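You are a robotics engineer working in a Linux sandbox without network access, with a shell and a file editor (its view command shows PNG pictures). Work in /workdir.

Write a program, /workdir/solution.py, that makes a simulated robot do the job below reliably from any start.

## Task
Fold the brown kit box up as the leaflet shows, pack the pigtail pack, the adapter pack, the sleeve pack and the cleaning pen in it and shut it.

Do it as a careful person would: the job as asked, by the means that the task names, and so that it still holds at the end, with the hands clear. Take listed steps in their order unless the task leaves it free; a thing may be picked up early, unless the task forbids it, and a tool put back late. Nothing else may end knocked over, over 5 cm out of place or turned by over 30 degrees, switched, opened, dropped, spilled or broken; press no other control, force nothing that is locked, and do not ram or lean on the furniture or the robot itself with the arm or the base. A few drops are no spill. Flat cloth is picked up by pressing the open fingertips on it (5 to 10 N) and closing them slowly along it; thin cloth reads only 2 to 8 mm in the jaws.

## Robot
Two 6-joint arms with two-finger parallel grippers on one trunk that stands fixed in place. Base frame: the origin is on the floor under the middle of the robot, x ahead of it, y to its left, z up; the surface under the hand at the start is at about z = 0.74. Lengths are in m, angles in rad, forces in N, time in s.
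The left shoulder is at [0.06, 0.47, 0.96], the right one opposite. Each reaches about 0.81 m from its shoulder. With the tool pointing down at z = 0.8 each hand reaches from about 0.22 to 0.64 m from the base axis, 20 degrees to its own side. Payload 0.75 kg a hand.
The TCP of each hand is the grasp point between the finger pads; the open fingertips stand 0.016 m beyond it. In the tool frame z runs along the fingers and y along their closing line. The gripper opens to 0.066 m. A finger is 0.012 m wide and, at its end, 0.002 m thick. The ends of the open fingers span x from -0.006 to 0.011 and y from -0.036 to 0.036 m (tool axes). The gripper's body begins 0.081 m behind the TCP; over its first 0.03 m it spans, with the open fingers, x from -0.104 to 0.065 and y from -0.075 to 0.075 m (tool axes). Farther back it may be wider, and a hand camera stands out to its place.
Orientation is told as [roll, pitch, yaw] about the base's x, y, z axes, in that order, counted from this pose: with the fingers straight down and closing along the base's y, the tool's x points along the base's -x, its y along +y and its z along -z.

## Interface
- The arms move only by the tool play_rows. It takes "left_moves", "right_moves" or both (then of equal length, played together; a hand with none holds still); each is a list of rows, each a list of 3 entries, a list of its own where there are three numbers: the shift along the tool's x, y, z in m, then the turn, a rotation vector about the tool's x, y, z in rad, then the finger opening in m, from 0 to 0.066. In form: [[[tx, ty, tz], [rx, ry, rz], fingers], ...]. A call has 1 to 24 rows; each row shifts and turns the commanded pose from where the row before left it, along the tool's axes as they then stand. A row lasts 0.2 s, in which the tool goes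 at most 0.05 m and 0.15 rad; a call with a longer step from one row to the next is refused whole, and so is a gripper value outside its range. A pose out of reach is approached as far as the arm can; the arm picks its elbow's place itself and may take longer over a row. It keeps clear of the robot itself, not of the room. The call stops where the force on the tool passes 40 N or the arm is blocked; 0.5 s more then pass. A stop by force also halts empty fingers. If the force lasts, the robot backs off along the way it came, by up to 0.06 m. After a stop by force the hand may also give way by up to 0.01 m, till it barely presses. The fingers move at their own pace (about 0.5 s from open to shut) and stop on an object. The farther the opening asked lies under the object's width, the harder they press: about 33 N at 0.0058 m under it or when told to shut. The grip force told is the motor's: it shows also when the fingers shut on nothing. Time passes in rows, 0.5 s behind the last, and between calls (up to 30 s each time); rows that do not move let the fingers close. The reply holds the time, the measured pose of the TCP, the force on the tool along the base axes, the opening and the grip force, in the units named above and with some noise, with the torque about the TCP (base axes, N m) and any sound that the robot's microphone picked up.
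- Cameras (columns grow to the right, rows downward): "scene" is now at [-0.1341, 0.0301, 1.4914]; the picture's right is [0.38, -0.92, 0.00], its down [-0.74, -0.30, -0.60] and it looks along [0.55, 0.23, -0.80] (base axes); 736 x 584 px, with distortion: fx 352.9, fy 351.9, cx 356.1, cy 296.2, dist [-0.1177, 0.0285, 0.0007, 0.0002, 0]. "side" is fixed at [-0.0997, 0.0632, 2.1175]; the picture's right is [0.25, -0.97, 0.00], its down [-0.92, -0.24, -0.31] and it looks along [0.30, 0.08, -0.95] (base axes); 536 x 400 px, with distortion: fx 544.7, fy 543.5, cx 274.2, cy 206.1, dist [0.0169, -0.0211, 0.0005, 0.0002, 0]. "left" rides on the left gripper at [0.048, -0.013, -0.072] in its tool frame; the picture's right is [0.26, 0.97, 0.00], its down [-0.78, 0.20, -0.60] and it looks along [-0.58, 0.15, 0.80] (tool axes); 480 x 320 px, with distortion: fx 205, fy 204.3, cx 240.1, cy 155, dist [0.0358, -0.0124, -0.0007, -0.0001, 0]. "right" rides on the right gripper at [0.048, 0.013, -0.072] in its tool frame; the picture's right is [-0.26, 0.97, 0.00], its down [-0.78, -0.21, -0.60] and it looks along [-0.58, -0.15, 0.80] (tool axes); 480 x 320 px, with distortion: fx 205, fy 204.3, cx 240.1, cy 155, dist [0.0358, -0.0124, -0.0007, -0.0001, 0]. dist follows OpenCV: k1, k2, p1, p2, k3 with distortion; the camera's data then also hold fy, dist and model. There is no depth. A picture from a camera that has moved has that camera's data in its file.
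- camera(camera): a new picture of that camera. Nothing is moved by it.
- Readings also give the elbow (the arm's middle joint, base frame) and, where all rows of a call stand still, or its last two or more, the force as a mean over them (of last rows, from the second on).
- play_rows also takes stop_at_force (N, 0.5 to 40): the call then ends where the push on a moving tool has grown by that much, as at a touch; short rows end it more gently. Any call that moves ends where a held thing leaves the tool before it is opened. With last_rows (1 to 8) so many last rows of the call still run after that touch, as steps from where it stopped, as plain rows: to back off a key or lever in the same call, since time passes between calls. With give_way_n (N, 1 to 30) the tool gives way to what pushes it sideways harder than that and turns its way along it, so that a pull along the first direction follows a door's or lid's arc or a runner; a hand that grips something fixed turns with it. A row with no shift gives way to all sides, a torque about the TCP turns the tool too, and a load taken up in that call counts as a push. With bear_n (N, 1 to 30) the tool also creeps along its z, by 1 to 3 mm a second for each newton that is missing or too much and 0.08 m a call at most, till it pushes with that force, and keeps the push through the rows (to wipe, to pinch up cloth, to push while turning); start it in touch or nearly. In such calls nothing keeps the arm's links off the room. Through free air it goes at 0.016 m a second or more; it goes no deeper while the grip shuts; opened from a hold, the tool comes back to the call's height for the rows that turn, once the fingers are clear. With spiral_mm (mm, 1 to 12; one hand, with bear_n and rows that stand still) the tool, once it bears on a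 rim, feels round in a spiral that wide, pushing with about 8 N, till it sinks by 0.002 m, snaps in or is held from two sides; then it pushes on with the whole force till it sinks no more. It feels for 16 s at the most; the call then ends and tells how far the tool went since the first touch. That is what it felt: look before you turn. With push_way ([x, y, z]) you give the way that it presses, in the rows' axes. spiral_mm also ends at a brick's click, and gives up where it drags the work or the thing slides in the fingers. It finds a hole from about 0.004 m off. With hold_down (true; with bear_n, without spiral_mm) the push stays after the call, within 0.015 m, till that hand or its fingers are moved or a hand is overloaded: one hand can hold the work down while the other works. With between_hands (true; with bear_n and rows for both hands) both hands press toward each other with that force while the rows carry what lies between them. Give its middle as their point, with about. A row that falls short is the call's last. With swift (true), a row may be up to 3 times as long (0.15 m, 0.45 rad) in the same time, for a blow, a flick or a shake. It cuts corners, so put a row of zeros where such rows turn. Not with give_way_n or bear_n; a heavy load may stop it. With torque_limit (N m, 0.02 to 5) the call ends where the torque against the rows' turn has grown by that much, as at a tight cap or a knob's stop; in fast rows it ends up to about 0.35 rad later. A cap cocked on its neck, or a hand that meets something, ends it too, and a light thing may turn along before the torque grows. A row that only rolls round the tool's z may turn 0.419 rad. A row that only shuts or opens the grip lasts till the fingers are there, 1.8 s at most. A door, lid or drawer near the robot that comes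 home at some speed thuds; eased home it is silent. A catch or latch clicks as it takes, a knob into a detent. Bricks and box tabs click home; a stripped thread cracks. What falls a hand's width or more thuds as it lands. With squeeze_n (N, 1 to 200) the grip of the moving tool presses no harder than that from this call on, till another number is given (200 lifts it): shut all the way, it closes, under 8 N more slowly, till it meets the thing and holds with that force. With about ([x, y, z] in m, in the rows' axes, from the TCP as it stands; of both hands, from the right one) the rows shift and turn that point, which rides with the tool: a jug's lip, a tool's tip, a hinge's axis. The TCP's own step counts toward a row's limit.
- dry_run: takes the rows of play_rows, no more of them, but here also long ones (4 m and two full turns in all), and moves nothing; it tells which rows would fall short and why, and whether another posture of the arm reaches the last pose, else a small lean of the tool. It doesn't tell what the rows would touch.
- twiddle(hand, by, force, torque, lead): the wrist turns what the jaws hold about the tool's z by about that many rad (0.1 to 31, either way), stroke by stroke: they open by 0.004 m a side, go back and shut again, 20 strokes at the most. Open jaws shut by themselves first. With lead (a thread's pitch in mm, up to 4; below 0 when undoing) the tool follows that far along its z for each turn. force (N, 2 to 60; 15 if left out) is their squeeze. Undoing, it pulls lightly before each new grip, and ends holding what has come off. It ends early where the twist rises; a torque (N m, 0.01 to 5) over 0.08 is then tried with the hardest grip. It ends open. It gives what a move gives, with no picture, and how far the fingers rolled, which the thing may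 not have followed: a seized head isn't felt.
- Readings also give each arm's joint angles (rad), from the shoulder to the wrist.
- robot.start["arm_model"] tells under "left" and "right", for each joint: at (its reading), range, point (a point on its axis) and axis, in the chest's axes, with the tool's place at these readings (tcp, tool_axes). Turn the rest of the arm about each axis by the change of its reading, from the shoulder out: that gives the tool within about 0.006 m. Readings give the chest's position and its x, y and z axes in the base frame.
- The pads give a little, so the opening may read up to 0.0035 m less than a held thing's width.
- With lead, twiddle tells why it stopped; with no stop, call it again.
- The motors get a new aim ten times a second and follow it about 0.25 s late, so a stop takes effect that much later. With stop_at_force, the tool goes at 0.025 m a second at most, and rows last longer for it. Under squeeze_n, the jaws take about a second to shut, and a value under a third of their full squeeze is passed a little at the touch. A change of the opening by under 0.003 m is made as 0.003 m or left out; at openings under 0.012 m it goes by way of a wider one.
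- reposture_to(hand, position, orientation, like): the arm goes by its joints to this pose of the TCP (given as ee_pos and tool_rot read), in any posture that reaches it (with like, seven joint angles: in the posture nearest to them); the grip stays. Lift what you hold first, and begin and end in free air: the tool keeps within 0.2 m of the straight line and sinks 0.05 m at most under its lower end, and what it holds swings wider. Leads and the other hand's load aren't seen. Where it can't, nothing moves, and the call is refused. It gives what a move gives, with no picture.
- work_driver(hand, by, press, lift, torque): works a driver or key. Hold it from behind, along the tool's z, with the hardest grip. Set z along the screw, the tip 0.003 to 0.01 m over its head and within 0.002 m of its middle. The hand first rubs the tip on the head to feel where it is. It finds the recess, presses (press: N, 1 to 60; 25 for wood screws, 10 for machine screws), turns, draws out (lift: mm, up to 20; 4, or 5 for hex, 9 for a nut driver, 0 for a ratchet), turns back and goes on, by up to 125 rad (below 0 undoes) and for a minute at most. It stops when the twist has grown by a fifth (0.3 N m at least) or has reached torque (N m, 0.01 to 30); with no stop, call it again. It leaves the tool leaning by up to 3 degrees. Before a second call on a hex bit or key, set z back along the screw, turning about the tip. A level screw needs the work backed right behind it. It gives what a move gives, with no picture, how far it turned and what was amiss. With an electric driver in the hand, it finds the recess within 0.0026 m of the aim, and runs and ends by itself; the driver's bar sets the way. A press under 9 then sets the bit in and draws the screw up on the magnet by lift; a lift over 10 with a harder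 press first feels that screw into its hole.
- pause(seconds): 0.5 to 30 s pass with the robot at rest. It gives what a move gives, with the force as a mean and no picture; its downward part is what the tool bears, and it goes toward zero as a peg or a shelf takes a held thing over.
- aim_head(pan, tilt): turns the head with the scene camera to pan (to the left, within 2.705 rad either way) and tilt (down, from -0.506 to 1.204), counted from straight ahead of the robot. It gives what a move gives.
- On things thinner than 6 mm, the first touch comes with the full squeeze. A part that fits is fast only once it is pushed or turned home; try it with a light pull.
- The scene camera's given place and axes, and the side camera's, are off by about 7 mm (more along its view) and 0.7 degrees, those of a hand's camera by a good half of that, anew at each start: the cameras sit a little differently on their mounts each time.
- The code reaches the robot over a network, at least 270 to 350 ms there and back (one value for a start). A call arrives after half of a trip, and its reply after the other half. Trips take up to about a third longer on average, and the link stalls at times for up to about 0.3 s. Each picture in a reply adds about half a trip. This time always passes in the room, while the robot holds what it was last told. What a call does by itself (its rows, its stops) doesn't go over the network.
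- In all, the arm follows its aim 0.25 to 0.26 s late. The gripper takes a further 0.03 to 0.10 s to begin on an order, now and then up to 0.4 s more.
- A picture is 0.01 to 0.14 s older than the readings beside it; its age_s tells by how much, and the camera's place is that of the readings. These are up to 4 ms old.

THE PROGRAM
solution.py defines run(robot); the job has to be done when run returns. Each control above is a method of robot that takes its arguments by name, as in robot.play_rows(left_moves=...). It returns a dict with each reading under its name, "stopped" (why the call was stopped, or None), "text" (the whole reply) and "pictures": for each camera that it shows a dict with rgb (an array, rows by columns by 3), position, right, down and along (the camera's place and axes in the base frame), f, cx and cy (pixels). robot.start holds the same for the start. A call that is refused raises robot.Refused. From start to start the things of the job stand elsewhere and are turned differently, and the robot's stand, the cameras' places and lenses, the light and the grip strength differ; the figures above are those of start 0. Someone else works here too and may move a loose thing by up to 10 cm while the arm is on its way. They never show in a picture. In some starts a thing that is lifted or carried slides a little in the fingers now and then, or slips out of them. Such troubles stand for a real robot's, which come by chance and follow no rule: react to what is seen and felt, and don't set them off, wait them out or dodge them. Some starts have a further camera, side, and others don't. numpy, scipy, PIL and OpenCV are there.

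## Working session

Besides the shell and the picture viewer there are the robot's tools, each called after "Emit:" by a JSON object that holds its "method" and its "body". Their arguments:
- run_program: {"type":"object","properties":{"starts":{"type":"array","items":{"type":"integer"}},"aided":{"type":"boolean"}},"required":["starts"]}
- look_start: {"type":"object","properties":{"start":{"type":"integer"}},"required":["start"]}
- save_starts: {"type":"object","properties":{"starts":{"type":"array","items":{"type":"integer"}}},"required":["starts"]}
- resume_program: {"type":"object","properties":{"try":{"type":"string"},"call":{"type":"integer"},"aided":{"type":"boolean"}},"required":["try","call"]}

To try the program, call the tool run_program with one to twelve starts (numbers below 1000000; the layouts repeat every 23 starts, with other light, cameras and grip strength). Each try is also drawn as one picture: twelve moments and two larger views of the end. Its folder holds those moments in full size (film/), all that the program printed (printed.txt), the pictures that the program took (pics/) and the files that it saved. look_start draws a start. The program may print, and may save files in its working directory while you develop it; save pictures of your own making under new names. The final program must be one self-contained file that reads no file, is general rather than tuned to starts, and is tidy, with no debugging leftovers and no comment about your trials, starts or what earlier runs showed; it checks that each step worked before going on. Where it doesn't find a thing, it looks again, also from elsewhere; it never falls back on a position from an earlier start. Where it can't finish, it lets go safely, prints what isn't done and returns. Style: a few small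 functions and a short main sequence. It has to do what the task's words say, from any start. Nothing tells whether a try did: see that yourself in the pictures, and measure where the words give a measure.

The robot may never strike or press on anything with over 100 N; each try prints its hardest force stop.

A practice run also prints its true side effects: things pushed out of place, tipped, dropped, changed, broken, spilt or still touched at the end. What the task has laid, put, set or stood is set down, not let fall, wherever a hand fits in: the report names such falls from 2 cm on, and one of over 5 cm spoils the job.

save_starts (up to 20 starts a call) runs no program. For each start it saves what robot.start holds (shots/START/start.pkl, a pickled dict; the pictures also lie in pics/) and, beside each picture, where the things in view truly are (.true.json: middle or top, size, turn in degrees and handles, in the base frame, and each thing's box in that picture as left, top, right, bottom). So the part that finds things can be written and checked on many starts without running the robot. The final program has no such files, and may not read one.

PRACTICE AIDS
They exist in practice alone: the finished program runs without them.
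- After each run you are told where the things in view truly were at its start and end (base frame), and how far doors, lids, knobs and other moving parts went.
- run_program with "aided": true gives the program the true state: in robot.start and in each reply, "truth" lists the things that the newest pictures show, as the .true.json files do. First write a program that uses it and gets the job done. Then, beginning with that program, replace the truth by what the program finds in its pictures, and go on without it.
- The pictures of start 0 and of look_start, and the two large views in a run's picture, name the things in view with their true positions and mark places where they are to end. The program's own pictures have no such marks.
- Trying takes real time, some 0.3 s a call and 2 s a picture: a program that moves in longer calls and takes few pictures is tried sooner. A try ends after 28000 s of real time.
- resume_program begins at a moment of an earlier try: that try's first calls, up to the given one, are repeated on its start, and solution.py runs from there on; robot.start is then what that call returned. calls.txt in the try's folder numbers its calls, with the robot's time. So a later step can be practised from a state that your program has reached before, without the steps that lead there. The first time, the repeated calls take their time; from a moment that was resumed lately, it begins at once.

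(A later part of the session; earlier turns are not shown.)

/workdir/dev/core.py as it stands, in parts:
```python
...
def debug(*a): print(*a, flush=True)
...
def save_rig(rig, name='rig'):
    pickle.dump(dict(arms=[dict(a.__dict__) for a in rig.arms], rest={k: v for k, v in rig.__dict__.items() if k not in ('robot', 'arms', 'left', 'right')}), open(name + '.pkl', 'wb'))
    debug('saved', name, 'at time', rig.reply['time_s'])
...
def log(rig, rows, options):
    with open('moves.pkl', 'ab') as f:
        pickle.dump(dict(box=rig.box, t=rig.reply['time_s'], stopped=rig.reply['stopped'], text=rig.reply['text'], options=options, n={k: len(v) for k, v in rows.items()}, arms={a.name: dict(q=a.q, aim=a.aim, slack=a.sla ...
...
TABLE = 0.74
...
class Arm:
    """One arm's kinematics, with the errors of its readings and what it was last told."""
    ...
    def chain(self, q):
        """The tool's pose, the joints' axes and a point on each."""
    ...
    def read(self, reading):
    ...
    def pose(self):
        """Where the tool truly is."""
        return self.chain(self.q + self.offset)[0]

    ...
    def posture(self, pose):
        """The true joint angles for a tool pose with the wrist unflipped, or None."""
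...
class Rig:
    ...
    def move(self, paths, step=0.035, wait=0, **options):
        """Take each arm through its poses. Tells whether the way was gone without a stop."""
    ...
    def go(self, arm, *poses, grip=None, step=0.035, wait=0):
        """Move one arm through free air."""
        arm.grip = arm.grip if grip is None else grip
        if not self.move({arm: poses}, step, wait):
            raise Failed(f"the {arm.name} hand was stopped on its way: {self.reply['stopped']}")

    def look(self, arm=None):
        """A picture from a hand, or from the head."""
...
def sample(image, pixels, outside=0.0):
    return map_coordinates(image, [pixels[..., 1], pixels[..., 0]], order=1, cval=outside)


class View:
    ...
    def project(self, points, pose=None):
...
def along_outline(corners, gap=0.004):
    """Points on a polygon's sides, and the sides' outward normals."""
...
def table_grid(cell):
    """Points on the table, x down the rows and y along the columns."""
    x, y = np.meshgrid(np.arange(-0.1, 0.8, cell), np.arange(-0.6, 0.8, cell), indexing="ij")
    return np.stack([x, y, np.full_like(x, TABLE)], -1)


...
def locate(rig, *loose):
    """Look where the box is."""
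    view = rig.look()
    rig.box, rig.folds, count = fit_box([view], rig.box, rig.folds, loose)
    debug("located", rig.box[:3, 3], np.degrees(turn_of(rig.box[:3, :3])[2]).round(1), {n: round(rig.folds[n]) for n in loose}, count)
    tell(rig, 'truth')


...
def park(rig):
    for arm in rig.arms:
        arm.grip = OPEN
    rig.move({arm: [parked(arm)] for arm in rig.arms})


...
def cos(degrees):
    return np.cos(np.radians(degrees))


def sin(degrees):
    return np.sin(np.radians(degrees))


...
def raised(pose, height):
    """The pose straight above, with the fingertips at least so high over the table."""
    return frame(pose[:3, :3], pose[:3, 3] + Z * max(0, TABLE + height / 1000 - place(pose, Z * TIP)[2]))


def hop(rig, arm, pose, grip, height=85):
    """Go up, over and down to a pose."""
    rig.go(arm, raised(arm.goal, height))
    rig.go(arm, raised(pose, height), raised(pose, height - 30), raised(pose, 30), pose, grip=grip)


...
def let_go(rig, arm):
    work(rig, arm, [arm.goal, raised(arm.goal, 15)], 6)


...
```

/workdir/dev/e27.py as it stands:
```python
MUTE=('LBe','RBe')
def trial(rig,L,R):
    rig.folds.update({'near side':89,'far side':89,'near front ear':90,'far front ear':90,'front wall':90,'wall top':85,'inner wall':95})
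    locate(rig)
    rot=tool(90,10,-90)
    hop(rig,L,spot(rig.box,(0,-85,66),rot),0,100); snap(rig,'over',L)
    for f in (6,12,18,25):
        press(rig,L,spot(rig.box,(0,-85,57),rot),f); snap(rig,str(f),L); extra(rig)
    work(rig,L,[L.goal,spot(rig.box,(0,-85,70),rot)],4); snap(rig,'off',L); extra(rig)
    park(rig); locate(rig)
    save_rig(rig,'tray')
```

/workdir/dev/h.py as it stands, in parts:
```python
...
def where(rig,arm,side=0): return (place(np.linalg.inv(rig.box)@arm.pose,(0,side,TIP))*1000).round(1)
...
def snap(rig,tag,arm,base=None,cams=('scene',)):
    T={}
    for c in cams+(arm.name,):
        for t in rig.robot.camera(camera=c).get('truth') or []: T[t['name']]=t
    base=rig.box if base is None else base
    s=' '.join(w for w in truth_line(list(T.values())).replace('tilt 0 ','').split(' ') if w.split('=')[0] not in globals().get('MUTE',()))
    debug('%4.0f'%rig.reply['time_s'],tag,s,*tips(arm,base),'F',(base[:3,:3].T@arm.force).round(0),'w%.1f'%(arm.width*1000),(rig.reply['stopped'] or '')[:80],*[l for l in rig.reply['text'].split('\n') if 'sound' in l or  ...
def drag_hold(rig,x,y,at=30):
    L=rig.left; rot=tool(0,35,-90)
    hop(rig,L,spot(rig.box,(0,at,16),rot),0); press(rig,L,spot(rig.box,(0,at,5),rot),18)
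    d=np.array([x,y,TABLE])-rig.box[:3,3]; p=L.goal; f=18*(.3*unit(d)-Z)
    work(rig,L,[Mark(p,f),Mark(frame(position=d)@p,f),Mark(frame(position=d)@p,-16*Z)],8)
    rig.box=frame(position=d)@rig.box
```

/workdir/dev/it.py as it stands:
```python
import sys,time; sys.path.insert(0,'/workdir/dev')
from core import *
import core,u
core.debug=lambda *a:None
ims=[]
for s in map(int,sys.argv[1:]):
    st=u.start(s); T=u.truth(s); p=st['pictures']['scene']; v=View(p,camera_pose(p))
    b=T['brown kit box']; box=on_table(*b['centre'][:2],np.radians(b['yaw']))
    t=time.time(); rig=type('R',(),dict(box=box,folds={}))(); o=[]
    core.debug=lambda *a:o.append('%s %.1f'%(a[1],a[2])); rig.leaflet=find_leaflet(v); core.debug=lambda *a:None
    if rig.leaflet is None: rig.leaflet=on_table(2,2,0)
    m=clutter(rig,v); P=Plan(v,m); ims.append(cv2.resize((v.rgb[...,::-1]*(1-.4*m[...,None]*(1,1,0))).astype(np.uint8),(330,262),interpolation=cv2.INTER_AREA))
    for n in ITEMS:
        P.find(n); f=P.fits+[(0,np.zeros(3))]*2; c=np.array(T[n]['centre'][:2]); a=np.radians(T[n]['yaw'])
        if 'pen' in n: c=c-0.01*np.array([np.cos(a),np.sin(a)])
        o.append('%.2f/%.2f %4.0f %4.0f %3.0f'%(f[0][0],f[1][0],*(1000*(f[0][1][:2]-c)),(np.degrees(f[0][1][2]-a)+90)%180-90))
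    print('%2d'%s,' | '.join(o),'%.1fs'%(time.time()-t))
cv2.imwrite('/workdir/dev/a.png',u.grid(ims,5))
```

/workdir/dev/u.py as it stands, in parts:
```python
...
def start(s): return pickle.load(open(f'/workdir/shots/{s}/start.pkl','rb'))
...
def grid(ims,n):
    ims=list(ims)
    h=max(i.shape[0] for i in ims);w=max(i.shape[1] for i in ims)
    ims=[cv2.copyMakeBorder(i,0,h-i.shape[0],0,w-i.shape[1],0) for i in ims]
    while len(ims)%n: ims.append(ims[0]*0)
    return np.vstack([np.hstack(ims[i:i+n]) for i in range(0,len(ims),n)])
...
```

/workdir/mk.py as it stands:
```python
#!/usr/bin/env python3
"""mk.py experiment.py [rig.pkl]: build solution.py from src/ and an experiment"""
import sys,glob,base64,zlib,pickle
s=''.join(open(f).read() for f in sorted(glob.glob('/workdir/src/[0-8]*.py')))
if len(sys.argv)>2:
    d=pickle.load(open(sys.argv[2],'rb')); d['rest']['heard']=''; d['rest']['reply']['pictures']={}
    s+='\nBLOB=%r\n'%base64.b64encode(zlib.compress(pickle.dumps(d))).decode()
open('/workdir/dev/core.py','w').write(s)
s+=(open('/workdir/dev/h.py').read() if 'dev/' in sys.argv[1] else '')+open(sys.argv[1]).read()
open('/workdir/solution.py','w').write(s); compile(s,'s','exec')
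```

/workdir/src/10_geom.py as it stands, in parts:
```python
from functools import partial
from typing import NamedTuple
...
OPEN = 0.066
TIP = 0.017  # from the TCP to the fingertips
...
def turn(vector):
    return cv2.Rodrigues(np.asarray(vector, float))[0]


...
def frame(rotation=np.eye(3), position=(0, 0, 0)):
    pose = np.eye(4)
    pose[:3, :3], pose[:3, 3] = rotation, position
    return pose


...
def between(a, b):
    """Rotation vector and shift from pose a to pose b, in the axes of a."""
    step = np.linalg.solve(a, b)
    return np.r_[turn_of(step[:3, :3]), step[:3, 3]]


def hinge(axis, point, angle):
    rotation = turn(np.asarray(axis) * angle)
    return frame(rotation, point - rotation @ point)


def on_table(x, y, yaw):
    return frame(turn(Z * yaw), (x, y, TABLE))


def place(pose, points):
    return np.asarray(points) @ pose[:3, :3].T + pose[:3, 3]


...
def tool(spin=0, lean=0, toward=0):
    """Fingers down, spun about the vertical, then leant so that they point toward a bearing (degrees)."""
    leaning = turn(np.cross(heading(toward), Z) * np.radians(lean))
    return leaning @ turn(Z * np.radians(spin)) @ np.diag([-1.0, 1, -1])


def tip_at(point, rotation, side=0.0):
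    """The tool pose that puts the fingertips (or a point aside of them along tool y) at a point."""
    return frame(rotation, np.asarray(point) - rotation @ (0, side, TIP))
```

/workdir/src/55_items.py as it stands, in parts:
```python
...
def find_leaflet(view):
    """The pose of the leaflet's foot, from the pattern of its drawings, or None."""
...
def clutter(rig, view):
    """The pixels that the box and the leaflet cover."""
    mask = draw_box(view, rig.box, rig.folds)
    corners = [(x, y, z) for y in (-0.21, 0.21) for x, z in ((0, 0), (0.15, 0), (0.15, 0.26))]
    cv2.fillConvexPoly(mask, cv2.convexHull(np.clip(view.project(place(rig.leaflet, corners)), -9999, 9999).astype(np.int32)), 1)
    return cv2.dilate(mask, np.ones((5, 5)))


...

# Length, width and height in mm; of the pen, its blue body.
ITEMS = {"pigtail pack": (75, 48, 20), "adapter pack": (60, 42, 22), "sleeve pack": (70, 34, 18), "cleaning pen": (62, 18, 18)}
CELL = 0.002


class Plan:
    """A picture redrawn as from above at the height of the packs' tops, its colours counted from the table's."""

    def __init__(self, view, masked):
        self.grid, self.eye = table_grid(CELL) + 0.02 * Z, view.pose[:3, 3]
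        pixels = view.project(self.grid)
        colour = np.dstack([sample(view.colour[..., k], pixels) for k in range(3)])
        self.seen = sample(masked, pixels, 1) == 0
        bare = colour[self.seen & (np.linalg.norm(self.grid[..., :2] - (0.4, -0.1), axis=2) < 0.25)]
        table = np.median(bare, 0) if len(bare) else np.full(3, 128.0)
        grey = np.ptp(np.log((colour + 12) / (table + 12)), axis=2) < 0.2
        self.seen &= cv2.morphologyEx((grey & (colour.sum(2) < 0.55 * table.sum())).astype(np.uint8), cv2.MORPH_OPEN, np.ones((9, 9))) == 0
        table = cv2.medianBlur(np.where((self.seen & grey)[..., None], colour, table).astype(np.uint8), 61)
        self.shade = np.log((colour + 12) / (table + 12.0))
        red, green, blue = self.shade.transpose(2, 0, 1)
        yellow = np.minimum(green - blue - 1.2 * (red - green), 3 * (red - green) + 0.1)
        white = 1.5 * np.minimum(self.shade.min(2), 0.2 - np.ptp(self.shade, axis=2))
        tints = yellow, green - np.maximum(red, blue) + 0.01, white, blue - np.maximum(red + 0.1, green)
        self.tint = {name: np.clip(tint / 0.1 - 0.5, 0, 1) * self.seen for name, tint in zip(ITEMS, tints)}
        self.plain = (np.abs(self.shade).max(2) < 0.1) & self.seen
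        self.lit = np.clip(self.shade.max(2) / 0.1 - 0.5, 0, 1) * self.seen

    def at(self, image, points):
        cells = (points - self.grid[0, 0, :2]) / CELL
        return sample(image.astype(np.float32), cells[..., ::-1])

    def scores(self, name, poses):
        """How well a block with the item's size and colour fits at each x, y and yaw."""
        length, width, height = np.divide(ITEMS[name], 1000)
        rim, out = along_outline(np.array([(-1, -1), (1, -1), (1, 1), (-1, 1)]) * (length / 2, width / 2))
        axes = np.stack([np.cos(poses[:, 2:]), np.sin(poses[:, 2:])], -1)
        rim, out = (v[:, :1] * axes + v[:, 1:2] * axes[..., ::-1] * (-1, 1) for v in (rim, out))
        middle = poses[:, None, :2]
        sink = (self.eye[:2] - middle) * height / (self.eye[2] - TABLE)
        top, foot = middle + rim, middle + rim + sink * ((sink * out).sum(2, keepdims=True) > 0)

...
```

View /workdir/dev/a.png

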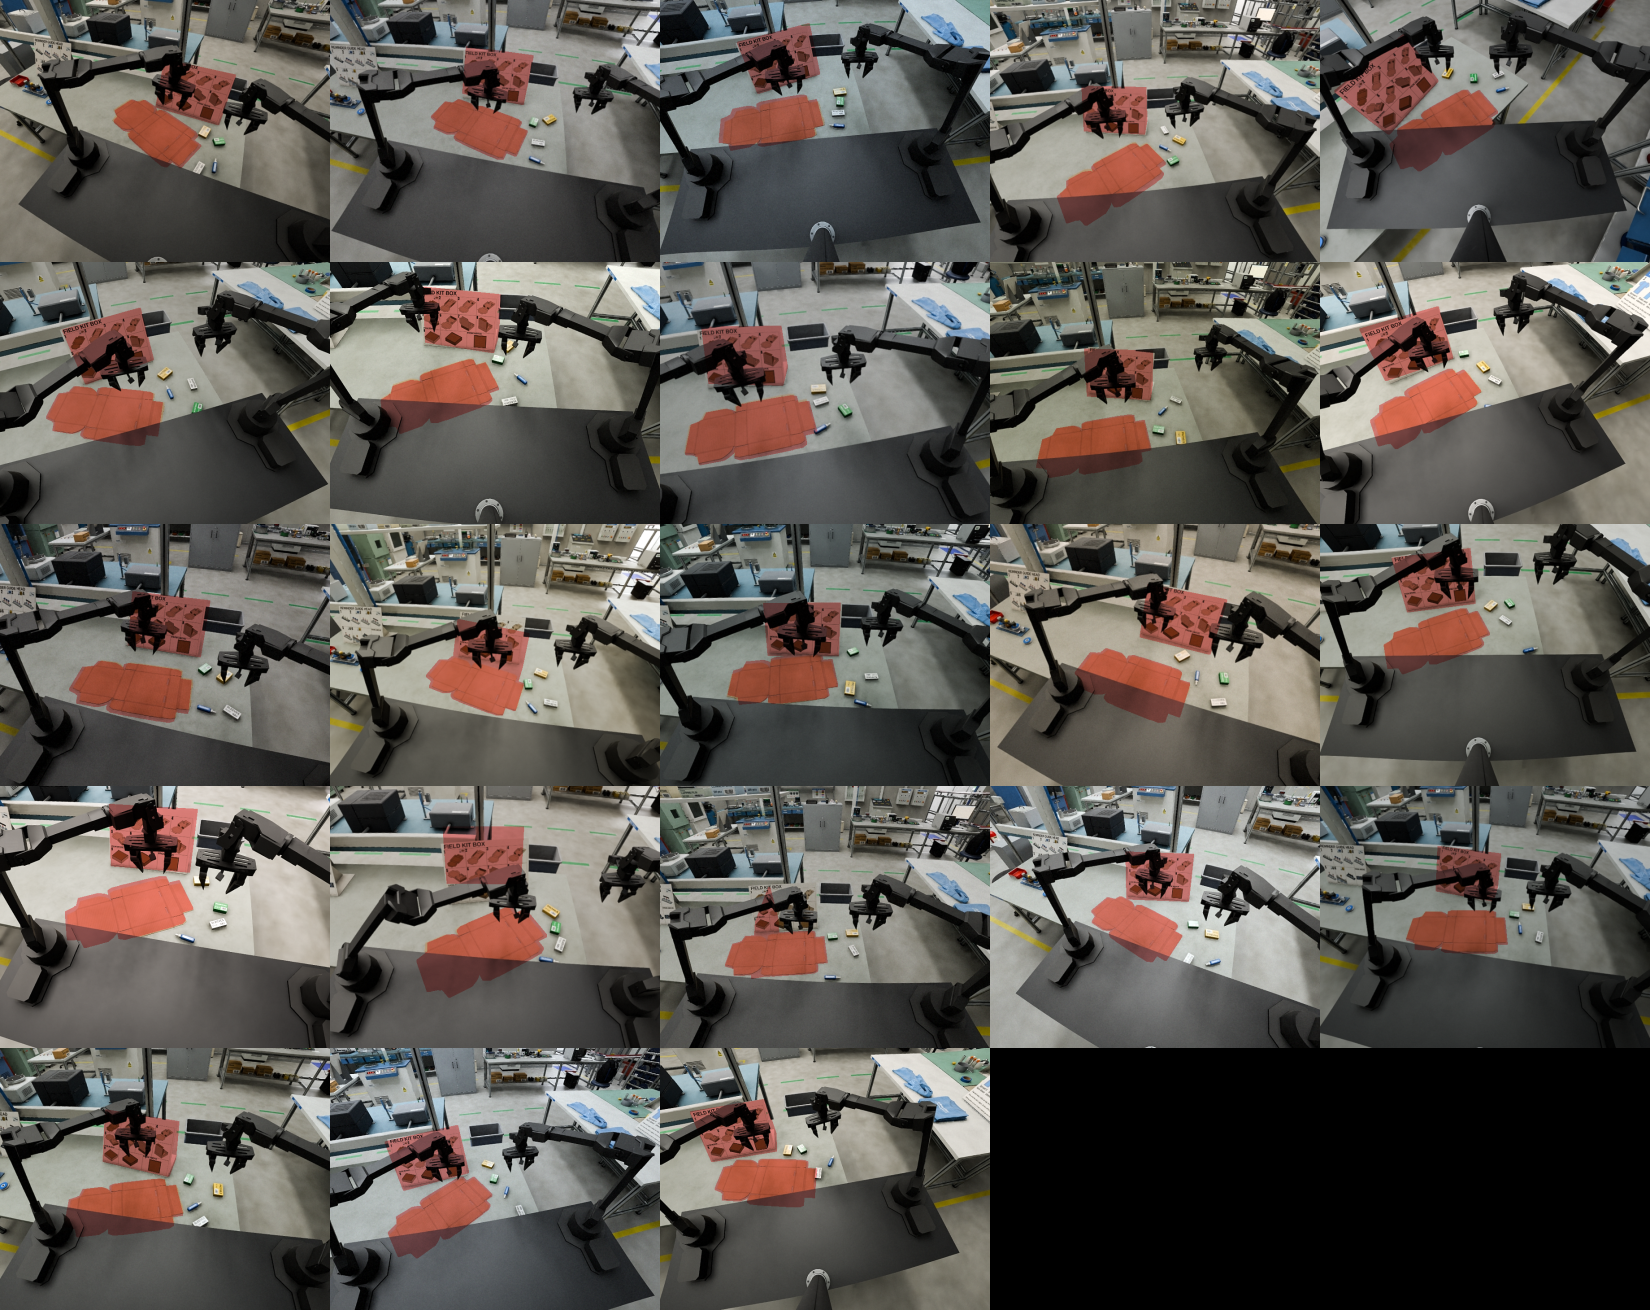

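```bash
cd /workdir; python3 - <<'E'
s=open('src/55_items.py').read()
s=s[:s.index('# Length, width and height in mm')]+'''# Length, width and height in mm; of the pen, its blue body.
ITEMS = {"cleaning pen": (62, 18, 18), "adapter pack": (60, 42, 22), "pigtail pack": (75, 48, 20), "sleeve pack": (70, 34, 18)}
CELL = 0.002


class Plan:
    """A picture redrawn as from above at the height of the packs' tops, its colours counted from the table's."""

    def __init__(self, view, masked):
        self.grid, self.eye = table_grid(CELL) + 0.02 * Z, view.pose[:3, 3]
        pixels = view.project(self.grid)
        colour = np.dstack([sample(view.colour[..., k], pixels) for k in range(3)])
        seen = sample(masked, pixels, 1) == 0
        bare = colour[seen & (colour.min(2) > 45) & (np.linalg.norm(self.grid[..., :2] - (0.4, -0.1), axis=2) < 0.25)]
        table = np.median(bare, 0) if len(bare) else np.full(3, 128.0)
        grey = np.ptp(np.log((colour + 12) / (table + 12)), axis=2) < 0.2
        robot = (grey & (colour.sum(2) < 0.55 * table.sum()) | (colour.max(2) < 25)).astype(np.uint8)
        seen &= cv2.dilate(cv2.morphologyEx(robot, cv2.MORPH_OPEN, np.ones((9, 9))), np.ones((3, 3))) == 0
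        table = cv2.medianBlur(np.where((seen & grey)[..., None], colour, table).astype(np.uint8), 61)
        self.shade = np.log((colour + 12) / (table + 12.0)).transpose(2, 0, 1)
        red, green, blue = self.shade
        tints = (blue - np.maximum(red + 0.1, green), green - np.maximum(red, blue),
                 np.minimum(green - blue - 1.2 * (red - green), 3 * (red - green) + 0.1), np.minimum(self.shade.min(0), 0.2 - np.ptp(self.shade, axis=0)))
        self.tint = {name: np.clip(tint / 0.1 - 0.5, 0, 1) * seen for name, tint in zip(ITEMS, tints)}
        self.thing = np.max([*self.tint.values(), np.clip(self.shade.max(0) / 0.1 - 0.5, 0, 1) * seen], 0)
        self.bare, self.seen = (np.abs(self.shade).max(0) < 0.12) * seen, seen * 1.0

    def at(self, image, points):
        return sample(image, (points - self.grid[0, 0, :2])[..., ::-1] / CELL)

    def block(self, name, poses):
        """For an item at each x, y and yaw: points round its top, the same round its outline, and the normals there."""
        length, width, height = np.divide(ITEMS[name], 1000)
        rim, out = along_outline(np.array([(-1, -1), (1, -1), (1, 1), (-1, 1)]) * (length / 2, width / 2), 0.007)
        axes = np.stack([np.cos(poses[:, 2:]), np.sin(poses[:, 2:])], -1)
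        rim, out = (v[:, :1] * axes + v[:, 1:2] * axes[..., ::-1] * (-1, 1) for v in (rim, out))
        top, sink = poses[:, None, :2] + rim, (self.eye[:2] - poses[:, None, :2]) * height / (self.eye[2] - TABLE)
        return top, top + sink * ((sink * out).sum(2, keepdims=True) > 0), out

    def contrast(self, points, out):
        inner, outer = points - 0.0025 * out, points + 0.0025 * out
        step = np.max([np.abs(self.at(shade, inner) - self.at(shade, outer)) for shade in self.shade], 0)
        return np.where(self.at(self.seen, inner) * self.at(self.seen, outer) > 0.9, np.tanh(step / 0.3), 0.3).mean(1)

    def fit(self, name, point):
        """How well the item fits near a point, and its x, y and yaw there."""
        best = np.r_[point, 0]
        for shift, turning, count in ((0.004, np.pi / 15, 5), (0.0015, 0.06, 2), (0.0006, 0.02, 2)):
            shifts, turns = shift * np.arange(-count, count + 1), turning * np.arange(-1.5 * count, 1.5 * count + 1)
            poses = best + np.stack(np.meshgrid(shifts, shifts, turns), -1).reshape(-1, 3)
            top, outline, out = self.block(name, poses)
            filled = self.at(self.thing + (1 - self.seen) / 2, np.hstack([top - 0.003 * out, top - 0.009 * out])).mean(1)
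            around = self.at(self.bare + (1 - self.seen) / 2 - self.thing, outline + 0.008 * out).mean(1)
            scores = (self.contrast(top, out) + self.contrast(outline, out)) * (0.5 + filled) * (2 + around) / 9
            k = scores.argmax()
            best = poses[k]
        hue = self.at(self.tint[name], np.vstack([top[k] - 0.003 * out[k], top[k] - 0.009 * out[k], outline[k] - 0.003 * out[k]])).mean()
        return scores[k] * np.tanh(hue / (0.3 if name == "sleeve pack" else 0.06)), best

    def find(self, names):
        """The x, y and yaw of those of the named items that show."""
        found, free = {}, np.linalg.norm(self.grid[..., :2] - (0.42, -0.1), axis=2) < 0.36
        for name in names:
            lure = self.thing * np.tanh(cv2.GaussianBlur(self.tint[name], (0, 0), 10) / 0.03)
            heat = (cv2.GaussianBlur(lure, (0, 0), 7) - cv2.GaussianBlur(lure, (0, 0), 20)) * free
            peaks = np.argwhere((heat == cv2.dilate(heat, np.ones((15, 15)))) & (heat > 0.04))
            fits = sorted((self.fit(name, self.grid[x, y, :2]) for x, y in sorted(peaks, key=lambda cell: -heat[tuple(cell)])[:6]), key=lambda fit: -fit[0])
            self.fits = {**getattr(self, 'fits', {}), name: fits}
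            if fits and fits[0][0] > 0.3:
                found[name] = fits[0][1]
                free &= np.linalg.norm(self.grid[..., :2] - found[name][:2], axis=2) > 0.035
        debug('items', {n[:3]: (round(f[0][0], 2), f[0][1].round(3)) for n, f in self.fits.items() if f})
        return found
'''
open('src/55_items.py','w').write(s)
s=open('dev/it.py').read()
s=s.replace("    for n in ITEMS:\n        P.find(n); f=P.fits+","    P.find(ITEMS)\n    for n in ITEMS:\n        f=P.fits[n]+").replace("o.append('%s %.1f'%(a[1],a[2]))","None")
open('dev/it.py','w').write(s)
E
./mk.py dev/e27.py; python3 dev/it.py $(seq 0 22)
```

```text
 0 0.63/0.00   -1   11  -0 | 0.62/0.00    6    9  -2 | 0.51/0.00    5   12   0 | 0.60/0.23    4    9  -0 2.0s
 1 0.67/0.00   -0    2  -2 | 0.50/0.00    9   -0   4 | 0.64/0.00    7   -2  -0 | 0.56/0.37    6   -2  -1 1.8s
 2 0.69/0.00  -10  -14  -4 | 0.54/0.20   -4  -16  -2 | 0.63/0.00   -4  -15   1 | 0.65/0.13   -5  -14  -0 1.8s
 3 0.53/0.00   19    3   3 | 0.62/0.00   23   -0  -0 | 0.57/0.00   22    2   2 | 0.46/0.14   22    1  -1 1.8s
 4 0.63/0.00    0   10   1 | 0.66/0.00    6    4   3 | 0.63/0.29    0    3  -6 | 0.33/0.33    1    7  -1 2.0s
 5 0.77/0.00   -5  -15   1 | 0.50/0.00    2  -17  -1 | 0.61/0.06    8  -14   2 | 0.43/0.16    4  -20   0 1.7s
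 6 0.65/0.00    0   -2  -2 | 0.60/0.00   15   -3  -1 | 0.40/0.00   13   -5  -5 | 0.44/0.31    8   -3  -0 1.8s
 7 0.57/0.00   10    2  10 | 0.60/0.00   21    2   1 | 0.57/0.01   24    4   1 | 0.60/0.25   20    4   2 1.8s
 8 0.64/0.00  -13    4   0 | 0.55/0.00   -4    3   5 | 0.59/0.12   -2    2  -1 | 0.39/0.12   -4    0  -1 1.9s
 9 0.28/0.00  -10   -6  -3 | 0.49/0.00   -9  -15  -1 | 0.63/0.01   -9  -13  -5 | 0.46/0.22   -7  -11  -0 2.0s
10 0.71/0.00    8   -6   4 | 0.65/0.00   18   -9   2 | 0.49/0.43   16  -12  -2 | 0.62/0.44   13  -10   1 1.9s
11 0.66/0.00  -10   -5  -1 | 0.47/0.00   -3   -7   2 | 0.49/0.21   -5   -9   0 | 0.49/0.07   -6   -7  -1 1.9s
12 0.54/0.17   -7    0   5 | 0.63/0.00   -1    3  -2 | 0.67/0.00   -4   -1  -0 | 0.61/0.34   -4    0   1 1.9s
13 0.62/0.00   -5   -4  -0 | 0.61/0.00    4   -6   2 | 0.61/0.34    3   -6   0 | 0.60/0.33    2   -6   1 1.9s
14 0.62/0.00   -1    2   1 | 0.53/0.00    2   -1  -2 | 0.62/0.00    2    3   0 | 0.54/0.23    0    2  -0 1.7s
15 0.65/0.00  -12  -11   5 | 0.53/0.00   -4   -9  -1 | 0.46/0.36  -11   -8  -0 | 0.55/0.31   -6  -10   1 2.0s
16 0.53/0.00   -1   15   5 | 0.63/0.20    0   11   1 | 0.63/0.35   -5   14  -3 | 0.59/0.10   -3   12  -1 2.1s
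17 0.63/0.00   -7    7  -3 | 0.49/0.00   -5    2  -1 | 0.60/0.25   -2    3   1 | 0.48/0.23   -4    3   1 2.0s
18 0.62/0.00   -1   -7   4 | 0.52/0.00    9   -3   0 | 0.57/0.00    7   -5   1 | 0.32/0.31  229   22 -84 2.0s
19 0.70/0.00   -5    2  -2 | 0.51/0.00    7    3   3 | 0.53/0.00    6    4   1 | 0.56/0.24    3    2  -0 2.1s
20 0.67/0.00    3   -7   4 | 0.57/0.00   12  -10  -2 | 0.64/0.03   10  -11  -0 | 0.54/0.33    8   -9   0 2.1s
21 0.65/0.00   -4    2  -2 | 0.48/0.00   -1    1   3 | 0.58/0.00   -2    3   1 | 0.37/0.29  242   95 -31 1.9s
22 0.68/0.22   -4    9  -0 | 0.56/0.00    6    5   1 | 0.62/0.01    3    4   0 | 0.48/0.44  191   71  29 2.2s
```

```bash
cd /workdir; cat dev/e12.py; echo ------; cat dev/e24.py; python3 - <<'E'
import sys; sys.path.insert(0,'dev')
from core import *
import u
st=u.start(7); a=Arm('right',st); print(a.limits, a.rest)
pose,axes,pts=a.chain(a.q); print(pts, pose[:3,3]); print([np.linalg.norm(pts[i+1]-pts[i]).round(4) for i in range(5)], (pts[4]-pose[:3,3])@pose[:3,:3])
for s in (0,4,9,16): print(u.start(s)['chest position'], Arm('right',u.start(s)).points[1], u.start(s)['pictures']['scene']['position'])
# reach as wrist distance
for q2 in np.linspace(*a.limits[2],9):
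    q=a.q.copy(); q[2]=q2; p=a.chain(q)[2]; print(round(q2,2), np.linalg.norm(p[4]-p[1]).round(4), end=' | ')
E
```

```text
def aside(rig,arm): rig.go(arm,raised(arm.goal,85),parked(arm))
def shift(rig,x,y,*loose):
    for _ in range(3):
        if np.hypot(rig.box[0,3]-x,rig.box[1,3]-y)<.005: return
        slide(rig,{rig.left:((0,0),tool())},frame(rig.box[:3,:3],(x,y,TABLE)))
        aside(rig,rig.left); locate(rig,*loose)
def trial(rig,L,R):
    locate(rig)
    fold_up(rig,L,'far side',53.2,132,90,20)
    aside(rig,L); let_go(rig,R); aside(rig,R); locate(rig,'far side')
    shift(rig,.398,.195,'far side')
    hold(rig,R,0,-72,20); locate(rig,'far side')
    fold_up(rig,L,'near side',53.2,132,90,-20)
    aside(rig,L); let_go(rig,R); aside(rig,R); locate(rig,'far side','near side')
    shift(rig,.36,.195,'far side','near side')
    hold(rig,R,0,-178,14)
    locate(rig,'near side','far side')
    save_rig(rig,'sides')
    for sy in (-1,1):
        for sx in (-1,1):
            fold_ear(rig,L,sx,sy)
    aside(rig,L); let_go(rig,R); aside(rig,R); locate(rig,'near side','far side')
    save_rig(rig,'ears')
------
def trial(rig,L,R):
    global MUTE
    for sy in (1,-1):
        for sx in (-1,1):
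            fold_ear(rig,L,sx,sy,170 if sy>0 else 122)
    MUTE=('LBe','RBe')
    let_go(rig,R); aside(rig,R)
    save_rig(rig,'ears')
    crease_apex(rig)
    drag_hold(rig,.36,.115); locate(rig)
    save_rig(rig,'near')
    roll_front(rig,R)
    aside(rig,R); let_go(rig,L); aside(rig,L);snap(rig,'end',R)
    save_rig(rig,'rolled')
[[-3.0543  3.0543]
 [-1.8151  1.2217]
 [ 0.0349  3.1067]
 [-3.0543  3.0543]
 [-1.8326  2.1991]
 [-3.0543  3.0543]] [0.7315 0.2293 1.5498 0.0018 1.3778 0.7271]
[[ 0.0599 -0.4702  0.912 ]
 [ 0.0599 -0.4702  0.96  ]
 [ 0.1538 -0.386   1.2386]
 [ 0.2994 -0.2553  1.1971]
 [ 0.3723 -0.1901  1.1765]
 [ 0.3709 -0.191   1.0717]] [ 0.3698 -0.1918  0.9767]
[np.float64(0.048), np.float64(0.3058), np.float64(0.2), np.float64(0.0999), np.float64(0.1048)] [-0.0001 -0.0001 -0.1998]
[0.0, 0.0, 0.9602] [ 0.06   -0.47    0.9602] [-0.1341  0.0301  1.4914]
[-0.0, -0.0001, 0.96] [ 0.06   -0.4701  0.96  ] [-0.1441 -0.0033  1.4757]
[-0.0001, -0.0001, 0.9599] [ 0.0599 -0.4701  0.9599] [-0.1381 -0.0222  1.4842]
[0.0, 0.0, 0.96] [ 0.06 -0.47  0.96] [-0.1286  0.0066  1.4911]
0.03 0.6038 | 0.42 0.602 | 0.8 0.5781 | 1.19 0.533 | 1.57 0.4682 | 1.95 0.3863 | 2.34 0.2902 | 2.72 0.1834 | 3.11 0.0701 | 
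```

```bash
cd /workdir; python3 - <<'E'
s=open('src/55_items.py').read()
s=s.replace('''            self.fits = {**getattr''','''            fits = [fit for fit in fits if all(np.linalg.norm(fit[1][:2] - other[:2]) > 0.025 for other in found.values())]
            self.fits = {**getattr''')
open('src/55_items.py','w').write(s)
E
cat > src/58_room.py <<'E'


# ---------------------------------------------------------------- room to work in

def off_leaflet(rig, points):
    """How far points are in front of the leaflet or beside it."""
    behind, aside, up = np.moveaxis(place(np.linalg.inv(rig.leaflet), points), -1, 0)
    return np.maximum(0.577 * up - behind, np.abs(aside) - 0.21)


def room(rig, arm, poses, grip=OPEN):
    """For tool poses, how far the arm is from the end of its reach and the hand from the robot's platform and the leaflet."""
    hand = np.array([(x, s * y, z) for s in (-1, 1) for x, y, z in (
        (0, grip / 2 + 0.002, TIP), (0, grip / 2 + 0.031, -0.033), (0.03, grip / 2 + 0.037, -0.06), (-0.03, grip / 2 + 0.037, -0.06),
        (0, 0.08, -0.08), (0.065, 0.03, -0.08), (-0.104, 0.03, -0.08))])
    points = hand @ np.swapaxes(poses[..., :3, :3], -1, -2) + poses[..., None, :3, 3]
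    platform = np.maximum(points[..., 0] - 0.168, points[..., 2] - 0.85)
    reach = 0.594 - np.linalg.norm(poses[..., :3, 3] - 0.2 * poses[..., :3, 2] - arm.points[1], axis=-1)
    return np.minimum(reach, np.minimum(platform, off_leaflet(rig, points) - 0.005).min(-1))


def off_item(name, pose, points):
    """How far points are from an item, seen from above."""
    length, width, _ = ITEMS[name]
    local = np.abs(place(np.linalg.inv(on_table(*pose)), points)[..., :2])
    return (local - (length / 2000 + 0.02 * (name == "cleaning pen"), width / 2000)).max(-1)


def off_items(rig, points, but=None):
    return np.min([np.ones(points.shape[:-1])] + [off_item(name, pose, points) for name, pose in rig.items.items() if name != but], 0)
E
cat > src/70_pack.py <<'E'


# ---------------------------------------------------------------- packing

SLOTS = {"pigtail pack": (-36, -28), "adapter pack": (-38, 42), "sleeve pack": (40, -30), "cleaning pen": (10, 28)}


def look_for(rig, arm=None):
    """Look where the loose items are; tells which of them show."""
    view = rig.look(arm)
    found = Plan(view, clutter(rig, view)).find([name for name in ITEMS if name not in rig.packed])
    rig.items.update(found)
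    return found


def find_items(rig):
    """Look for the loose items with the head, and with a hand for those that the head doesn't see."""
    park(rig)
    rig.items = {}
    look_for(rig)
    for x, y, spin in ((0.27, -0.15, 180), (0.27, -0.28, 150), (0.27, 0, -170), (0.45, -0.1, 0), (0.42, -0.25, 0)):
        if len(rig.items) + len(rig.packed) < len(ITEMS):
            rig.go(rig.right, frame(tool(spin, 15, spin + 180), (x, y, 0.96)), wait=1)
            look_for(rig, rig.right)


def plan_carry(rig, name, targets):
    """The best way to take an item to one of some poses: the arm, the opening, and the grasp before, at and after lifting."""
    item, ways = on_table(*rig.items[name]), []
    for arm, target, spin, lean, tilt, along, gap in product(rig.arms, targets, (0, 180), (20, -20, 0, 27, -27), (0, 9, -9), (0, 0.015, -0.015), (0.02, 0.01)):
        grip = min(ITEMS[name][1] / 1000 + gap, OPEN)
        grasp = tip_at((along, 0, 0.006), tool(spin, lean))
        tilted = hinge(X, Z * 0.006, np.radians(tilt)) @ grasp
        fingers = place(item, [(along + x, s * (grip / 2 + 0.01), 0) for s in (-1, 1) for x in (-0.008, 0.008)])
        margin = min(room(rig, arm, np.array([item @ tilted, target @ grasp]), grip).min(), off_items(rig, fingers, name).min() + 0.006)
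        if margin > 0:
            cost = -min(margin, 0.01) + abs(tilt) / 3000 + abs(along) / 5 + abs(lean) / 30000 - gap / 5
            ways.append((cost, arm, grip, tilted, target @ grasp))
    for _, arm, grip, grasp, end in sorted(ways, key=lambda way: way[0]):
        postures = [arm.posture(pose) for pose in (item @ grasp, end)]
        if all(q is not None and abs(q[5]) < 2.7 for q in postures):
            return arm, grip, grasp, end
    return None


def backed(pose, distance):
    return pose @ frame(position=-distance * Z)


def carry(rig, name, targets):
    """Pick an item up after a close look and set it down at one of some poses. Tells whether it got there."""
    for _ in range(3):
        way, before = plan_carry(rig, name, targets), rig.items[name]
        if way is None:
            return False
        arm, grip, grasp, end = way
        hop(rig, arm, backed(on_table(*before) @ grasp, 0.075), grip, 110)
        if name not in look_for(rig, arm):
            return False
        moved = between(on_table(*before), on_table(*rig.items[name]))
        rig.items[name][2] = before[2] + (moved[2] + np.pi / 2) % np.pi - np.pi / 2
        if np.linalg.norm(moved[3:]) < 0.015 and abs(rig.items[name][2] - before[2]) < 0.25:
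            break
    start = on_table(*rig.items[name]) @ grasp
    rig.go(arm, backed(start, 0.03), start, step=0.015, wait=1)
    snap(rig, 'at item', arm, on_table(*rig.items[name]))
    arm.grip = 0
    rig.move({arm: [start]}, wait=5, squeeze_n=12)
    snap(rig, 'gripped', arm, on_table(*rig.items[name]))

    def holding():
        return -0.006 < arm.width - ITEMS[name][1] / 1000 < 0.004

    done = holding() and rig.move({arm: [raised(start, 75), raised(end, 75)]}, 0.025) and holding()
    done = done and rig.move({arm: [raised(end, 25), end]}, 0.012, wait=1) and holding()
    snap(rig, 'put', arm)
    arm.grip = min(ITEMS[name][1] / 1000 + 0.008, OPEN) if done else grip
    rig.move({arm: [arm.goal]}, wait=2, squeeze_n=200)
    rig.go(arm, backed(arm.goal, 0.025), raised(backed(arm.goal, 0.025), 90), step=0.02)
    return done


def slots(rig, name):
    return [rig.box @ frame(turn(Z * yaw), np.r_[SLOTS[name], 3] / 1000) for yaw in (np.pi / 2, -np.pi / 2)]
E
sed -i 's/^from functools import partial/from functools import partial\nfrom itertools import product/' src/10_geom.py
cat > dev/e28.py <<'E'
MUTE=('LBe','RBe','LFe','RFe','Ls','Rs','FW','WT','IW')
def things(rig):
    debug([(t['name'][:3],t['centre'],t['yaw'],t['tilt']) for t in rig.robot.camera(camera='scene')['truth'] if 'box' not in t['name']])
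def trial(rig,L,R):
    rig.folds.update({'near back ear':92,'far back ear':92})
    rig.packed=set(); rig.leaflet=find_leaflet(rig.look()); find_items(rig)
    drag_hold(rig,.35,.055); let_go(rig,L); aside(rig,L); locate(rig)
    for name in sorted(rig.items,key=lambda n:-rig.items[n][1]):
        ok=carry(rig,name,slots(rig,name)); debug(name,ok)
        if ok: rig.packed.add(name); del rig.items[name]
    park(rig); things(rig)
    save_rig(rig,'packed')
E
./mk.py dev/e28.py dev/tray7.pkl
```

```text
(no output)
```

Emit:
{"method": "resume_program", "body": {"try": "058_start7", "call": 261, "aided": true}}

```text
start 7: the program ran to its end; ended at 544 s after 42 calls; force stops 1, the hardest at 40 N; side effects: kit sleeves was dropped, not set down; sleeve pack was let fall 5 cm into its place; picture: runs/059_start7/film.png
truly, at the start (base frame, m): brown kit box middle [0.398, 0.134, 0.741], turned 4.0 degrees; pigtail pack middle [0.546, -0.128, 0.75], turned 83.0 degrees; brown kit box inside top [0.398, 0.136, 0.743], turned 4.0 degrees; adapter pack middle [0.391, -0.226, 0.751], turned 18.0 degrees; sleeve pack middle [0.463, -0.126, 0.749], turned 102.0 degrees; cleaning pen middle [0.318, -0.105, 0.749], turned -67.0 degrees; brown kit box left side middle [0.28, 0.125, 0.741], turned to 0.0 degrees (shut 90.0, open 0.0); brown kit box inner wall middle [0.411, -0.043, 0.741], turned to -0.0 degrees (shut 90.0, open 0.0); brown kit box left back ear middle [0.271, 0.242, 0.741], turned to 0.0 degrees (shut 90.0, open 0.0); brown kit box back wall middle [0.389, 0.252, 0.741], turned to -0.0 degrees (shut 90.0, open 0.0); brown kit box left front ear middle [0.289, 0.008, 0.741], turned to -0.0 degrees (shut 90.0, open 0.0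); brown kit box wall top middle [0.409, -0.013, 0.741], turned to -0.0 degrees (shut 90.0, open 0.0); brown kit box front wall middle [0.407, 0.016, 0.741], turned to -0.0 degrees (shut 90.0, open 0.0); brown kit box right side middle [0.515, 0.143, 0.741], turned to 0.0 degrees (shut 90.0, open 0.0); brown kit box right back ear middle [0.506, 0.261, 0.741], turned to 0.0 degrees (shut 90.0, open 0.0); brown kit box left lid wing middle [0.272, 0.36, 0.741], turned to 0.0 degrees (shut 90.0, open 0.0)
truly, at the end (base frame, m): brown kit box middle [0.347, 0.062, 0.741], turned -1.0 degrees; pigtail pack middle [0.546, -0.128, 0.75], turned 83.0 degrees; brown kit box inside top [0.347, 0.064, 0.743], turned -1.0 degrees; adapter pack middle [0.391, -0.226, 0.751], turned 18.0 degrees; sleeve pack middle [0.383, 0.028, 0.752], turned -92.0 degrees; cleaning pen middle [0.36, -0.136, 0.749], turned -68.0 degrees; brown kit box wall top middle [0.346, -0.026, 0.794], turned to 93.4 degrees (shut 90.0, open 0.0); brown kit box inner wall middle [0.346, -0.022, 0.768], turned to 85.8 degrees (shut 90.0, open 0.0); brown kit box front wall middle [0.346, -0.03, 0.768], turned to 89.5 degrees (shut 90.0, open 0.0); brown kit box right side middle [0.439, 0.061, 0.768], turned to 89.7 degrees (shut 90.0, open 0.0); brown kit box left side middle [0.255, 0.063, 0.768], turned to 89.7 degrees (shut 90.0, open 0.0); brown kit box right back ear middle [0.41, 0.149, 0.768], turned to 91.8 degrees (shut 90.0, open 0.0); brown kit box left back ear middle [0.286, 0.15, 0.768], turned to 92.0 degrees (shut 90.0, open 0.0); brown kit box back wall middle [0.349, 0.181, 0.742], turned to 0.0 degrees (shut 90.0, open 0.0); brown kit box lid middle [0.35, 0.294, 0.742], turned to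 -0.0 degrees (shut 90.0, open 0.0); brown kit box right lid wing middle [0.458, 0.296, 0.742], turned to 0.0 degrees (shut 90.0, open 0.0)
truly, parts that move: brown kit box left side turns from 90 (shut) to 0 (open) degrees: 0 at the start, 0 to 89.7 on the way, 89.7 at the end; brown kit box inner wall turns from 90 (shut) to 0 (open) degrees: -0 at the start, -0 to 101.2 on the way, 85.8 at the end; brown kit box left back ear turns from 90 (shut) to 0 (open) degrees: 0 at the start, 0 to 92 on the way, 92 at the end; brown kit box back wall turns from 90 (shut) to 0 (open) degrees: -0 at the start, -0 to -0 on the way, 0 at the end; brown kit box left front ear turns from 90 (shut) to 0 (open) degrees: -0 at the start, -0 to -0 on the way, -0 at the end; brown kit box wall top turns from 90 (shut) to 0 (open) degrees: -0 at the start, -0 to 93.4 on the way, 93.4 at the end; brown kit box front wall turns from 90 (shut) to 0 (open) degrees: -0 at the start, -0 to 90.5 on the way, 89.5 at the end; brown kit box right side turns from 90 (shut) to 0 (open) degrees: 0 at the start, 0 to 89.7 on the way, 89.7 at the end
leaflet [ 0.65  0.24 -0.12] 11.0
items {'cle': (np.float64(0.68), array([ 0.315, -0.094, -1.132])), 'ada': (np.float64(0.64), array([ 0.399, -0.225,  0.314])), 'pig': (np.float64(0.52), array([ 0.554, -0.127, -1.671])), 'sle': (np.float64(0.59), array([ 0.47 , -0.125, -1.361]))}
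located [0.3511 0.0603 0.74  ] -1.2 {} 264
  494 truth box [0.348, 0.061, 0.742] yaw -1.0 tilt 0 | LBe=92 RBe=92 Ls=90 
items {'cle': (np.float64(0.87), array([ 0.317, -0.089, -1.132])), 'ada': (np.float64(0.57), array([ 0.4  , -0.224,  0.424])), 'pig': (np.float64(0.06), array([ 0.495, -0.057,  0.085])), 'sle': (np.float64(0.24), array([ 0.471, -0.066,  0.085]))}
 504 at item box [0.348, 0.061, 0.742] yaw -1.0 | [  1.  -18.1   5.2] [ 1.1 19.9  5.5] F [-11.   1.   3.] w38.0 
 509 gripped box [0.348, 0.061, 0.742] yaw -1.0 | [3.  2.5 5.9] [3.  2.5 5.9] F [-7. -0.  2.] w0.0 
 509 put box [0.348, 0.061, 0.742] yaw -1.0 | [ -27.6 -152.     5.9] [ -27.6 -152.     5.9] F [-4.  6.  2.] w0.0 
cleaning pen False
items {'cle': (np.float64(0.71), array([ 0.367, -0.127, -1.212])), 'ada': (np.float64(0.37), array([ 0.409, -0.228,  1.321])), 'pig': (np.float64(0.48), array([ 0.555, -0.121,  1.461])), 'sle': (np.float64(0.65), array([ 0.47 , -0.125, -1.361]))}
 524 at item box [0.348, 0.062, 0.742] yaw -1.0 | [  2.  -25.2   8. ] [ 2.1 28.9  8.1] F [-2.  2.  2.] w54.1 
 528 gripped box [0.348, 0.062, 0.742] yaw -1.0 | [  3.  -15.8   4.9] [ 3.1 17.   4.8] F [ 4. -6.  2.] w32.8 
 537 put box [0.347, 0.062, 0.742] yaw -1.0 | [ 54.5 -28.2  65.2] [ 21.7 -27.8  65.3] F [-5. -5.  3.] w32.8  right hand out of reach, approached as far as the arm can: row 2 (row 2: the arm would meet the other arm; short by 0.01 m and 0.0 rad)
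sleeve pack False
FAILED the right hand was stopped on its way: stopped in row 3 (right hand): the force on the tool passed its limit at 40 N (the readings are from after the stop) (hand on the other arm); the commanded pose is now the measured one
```

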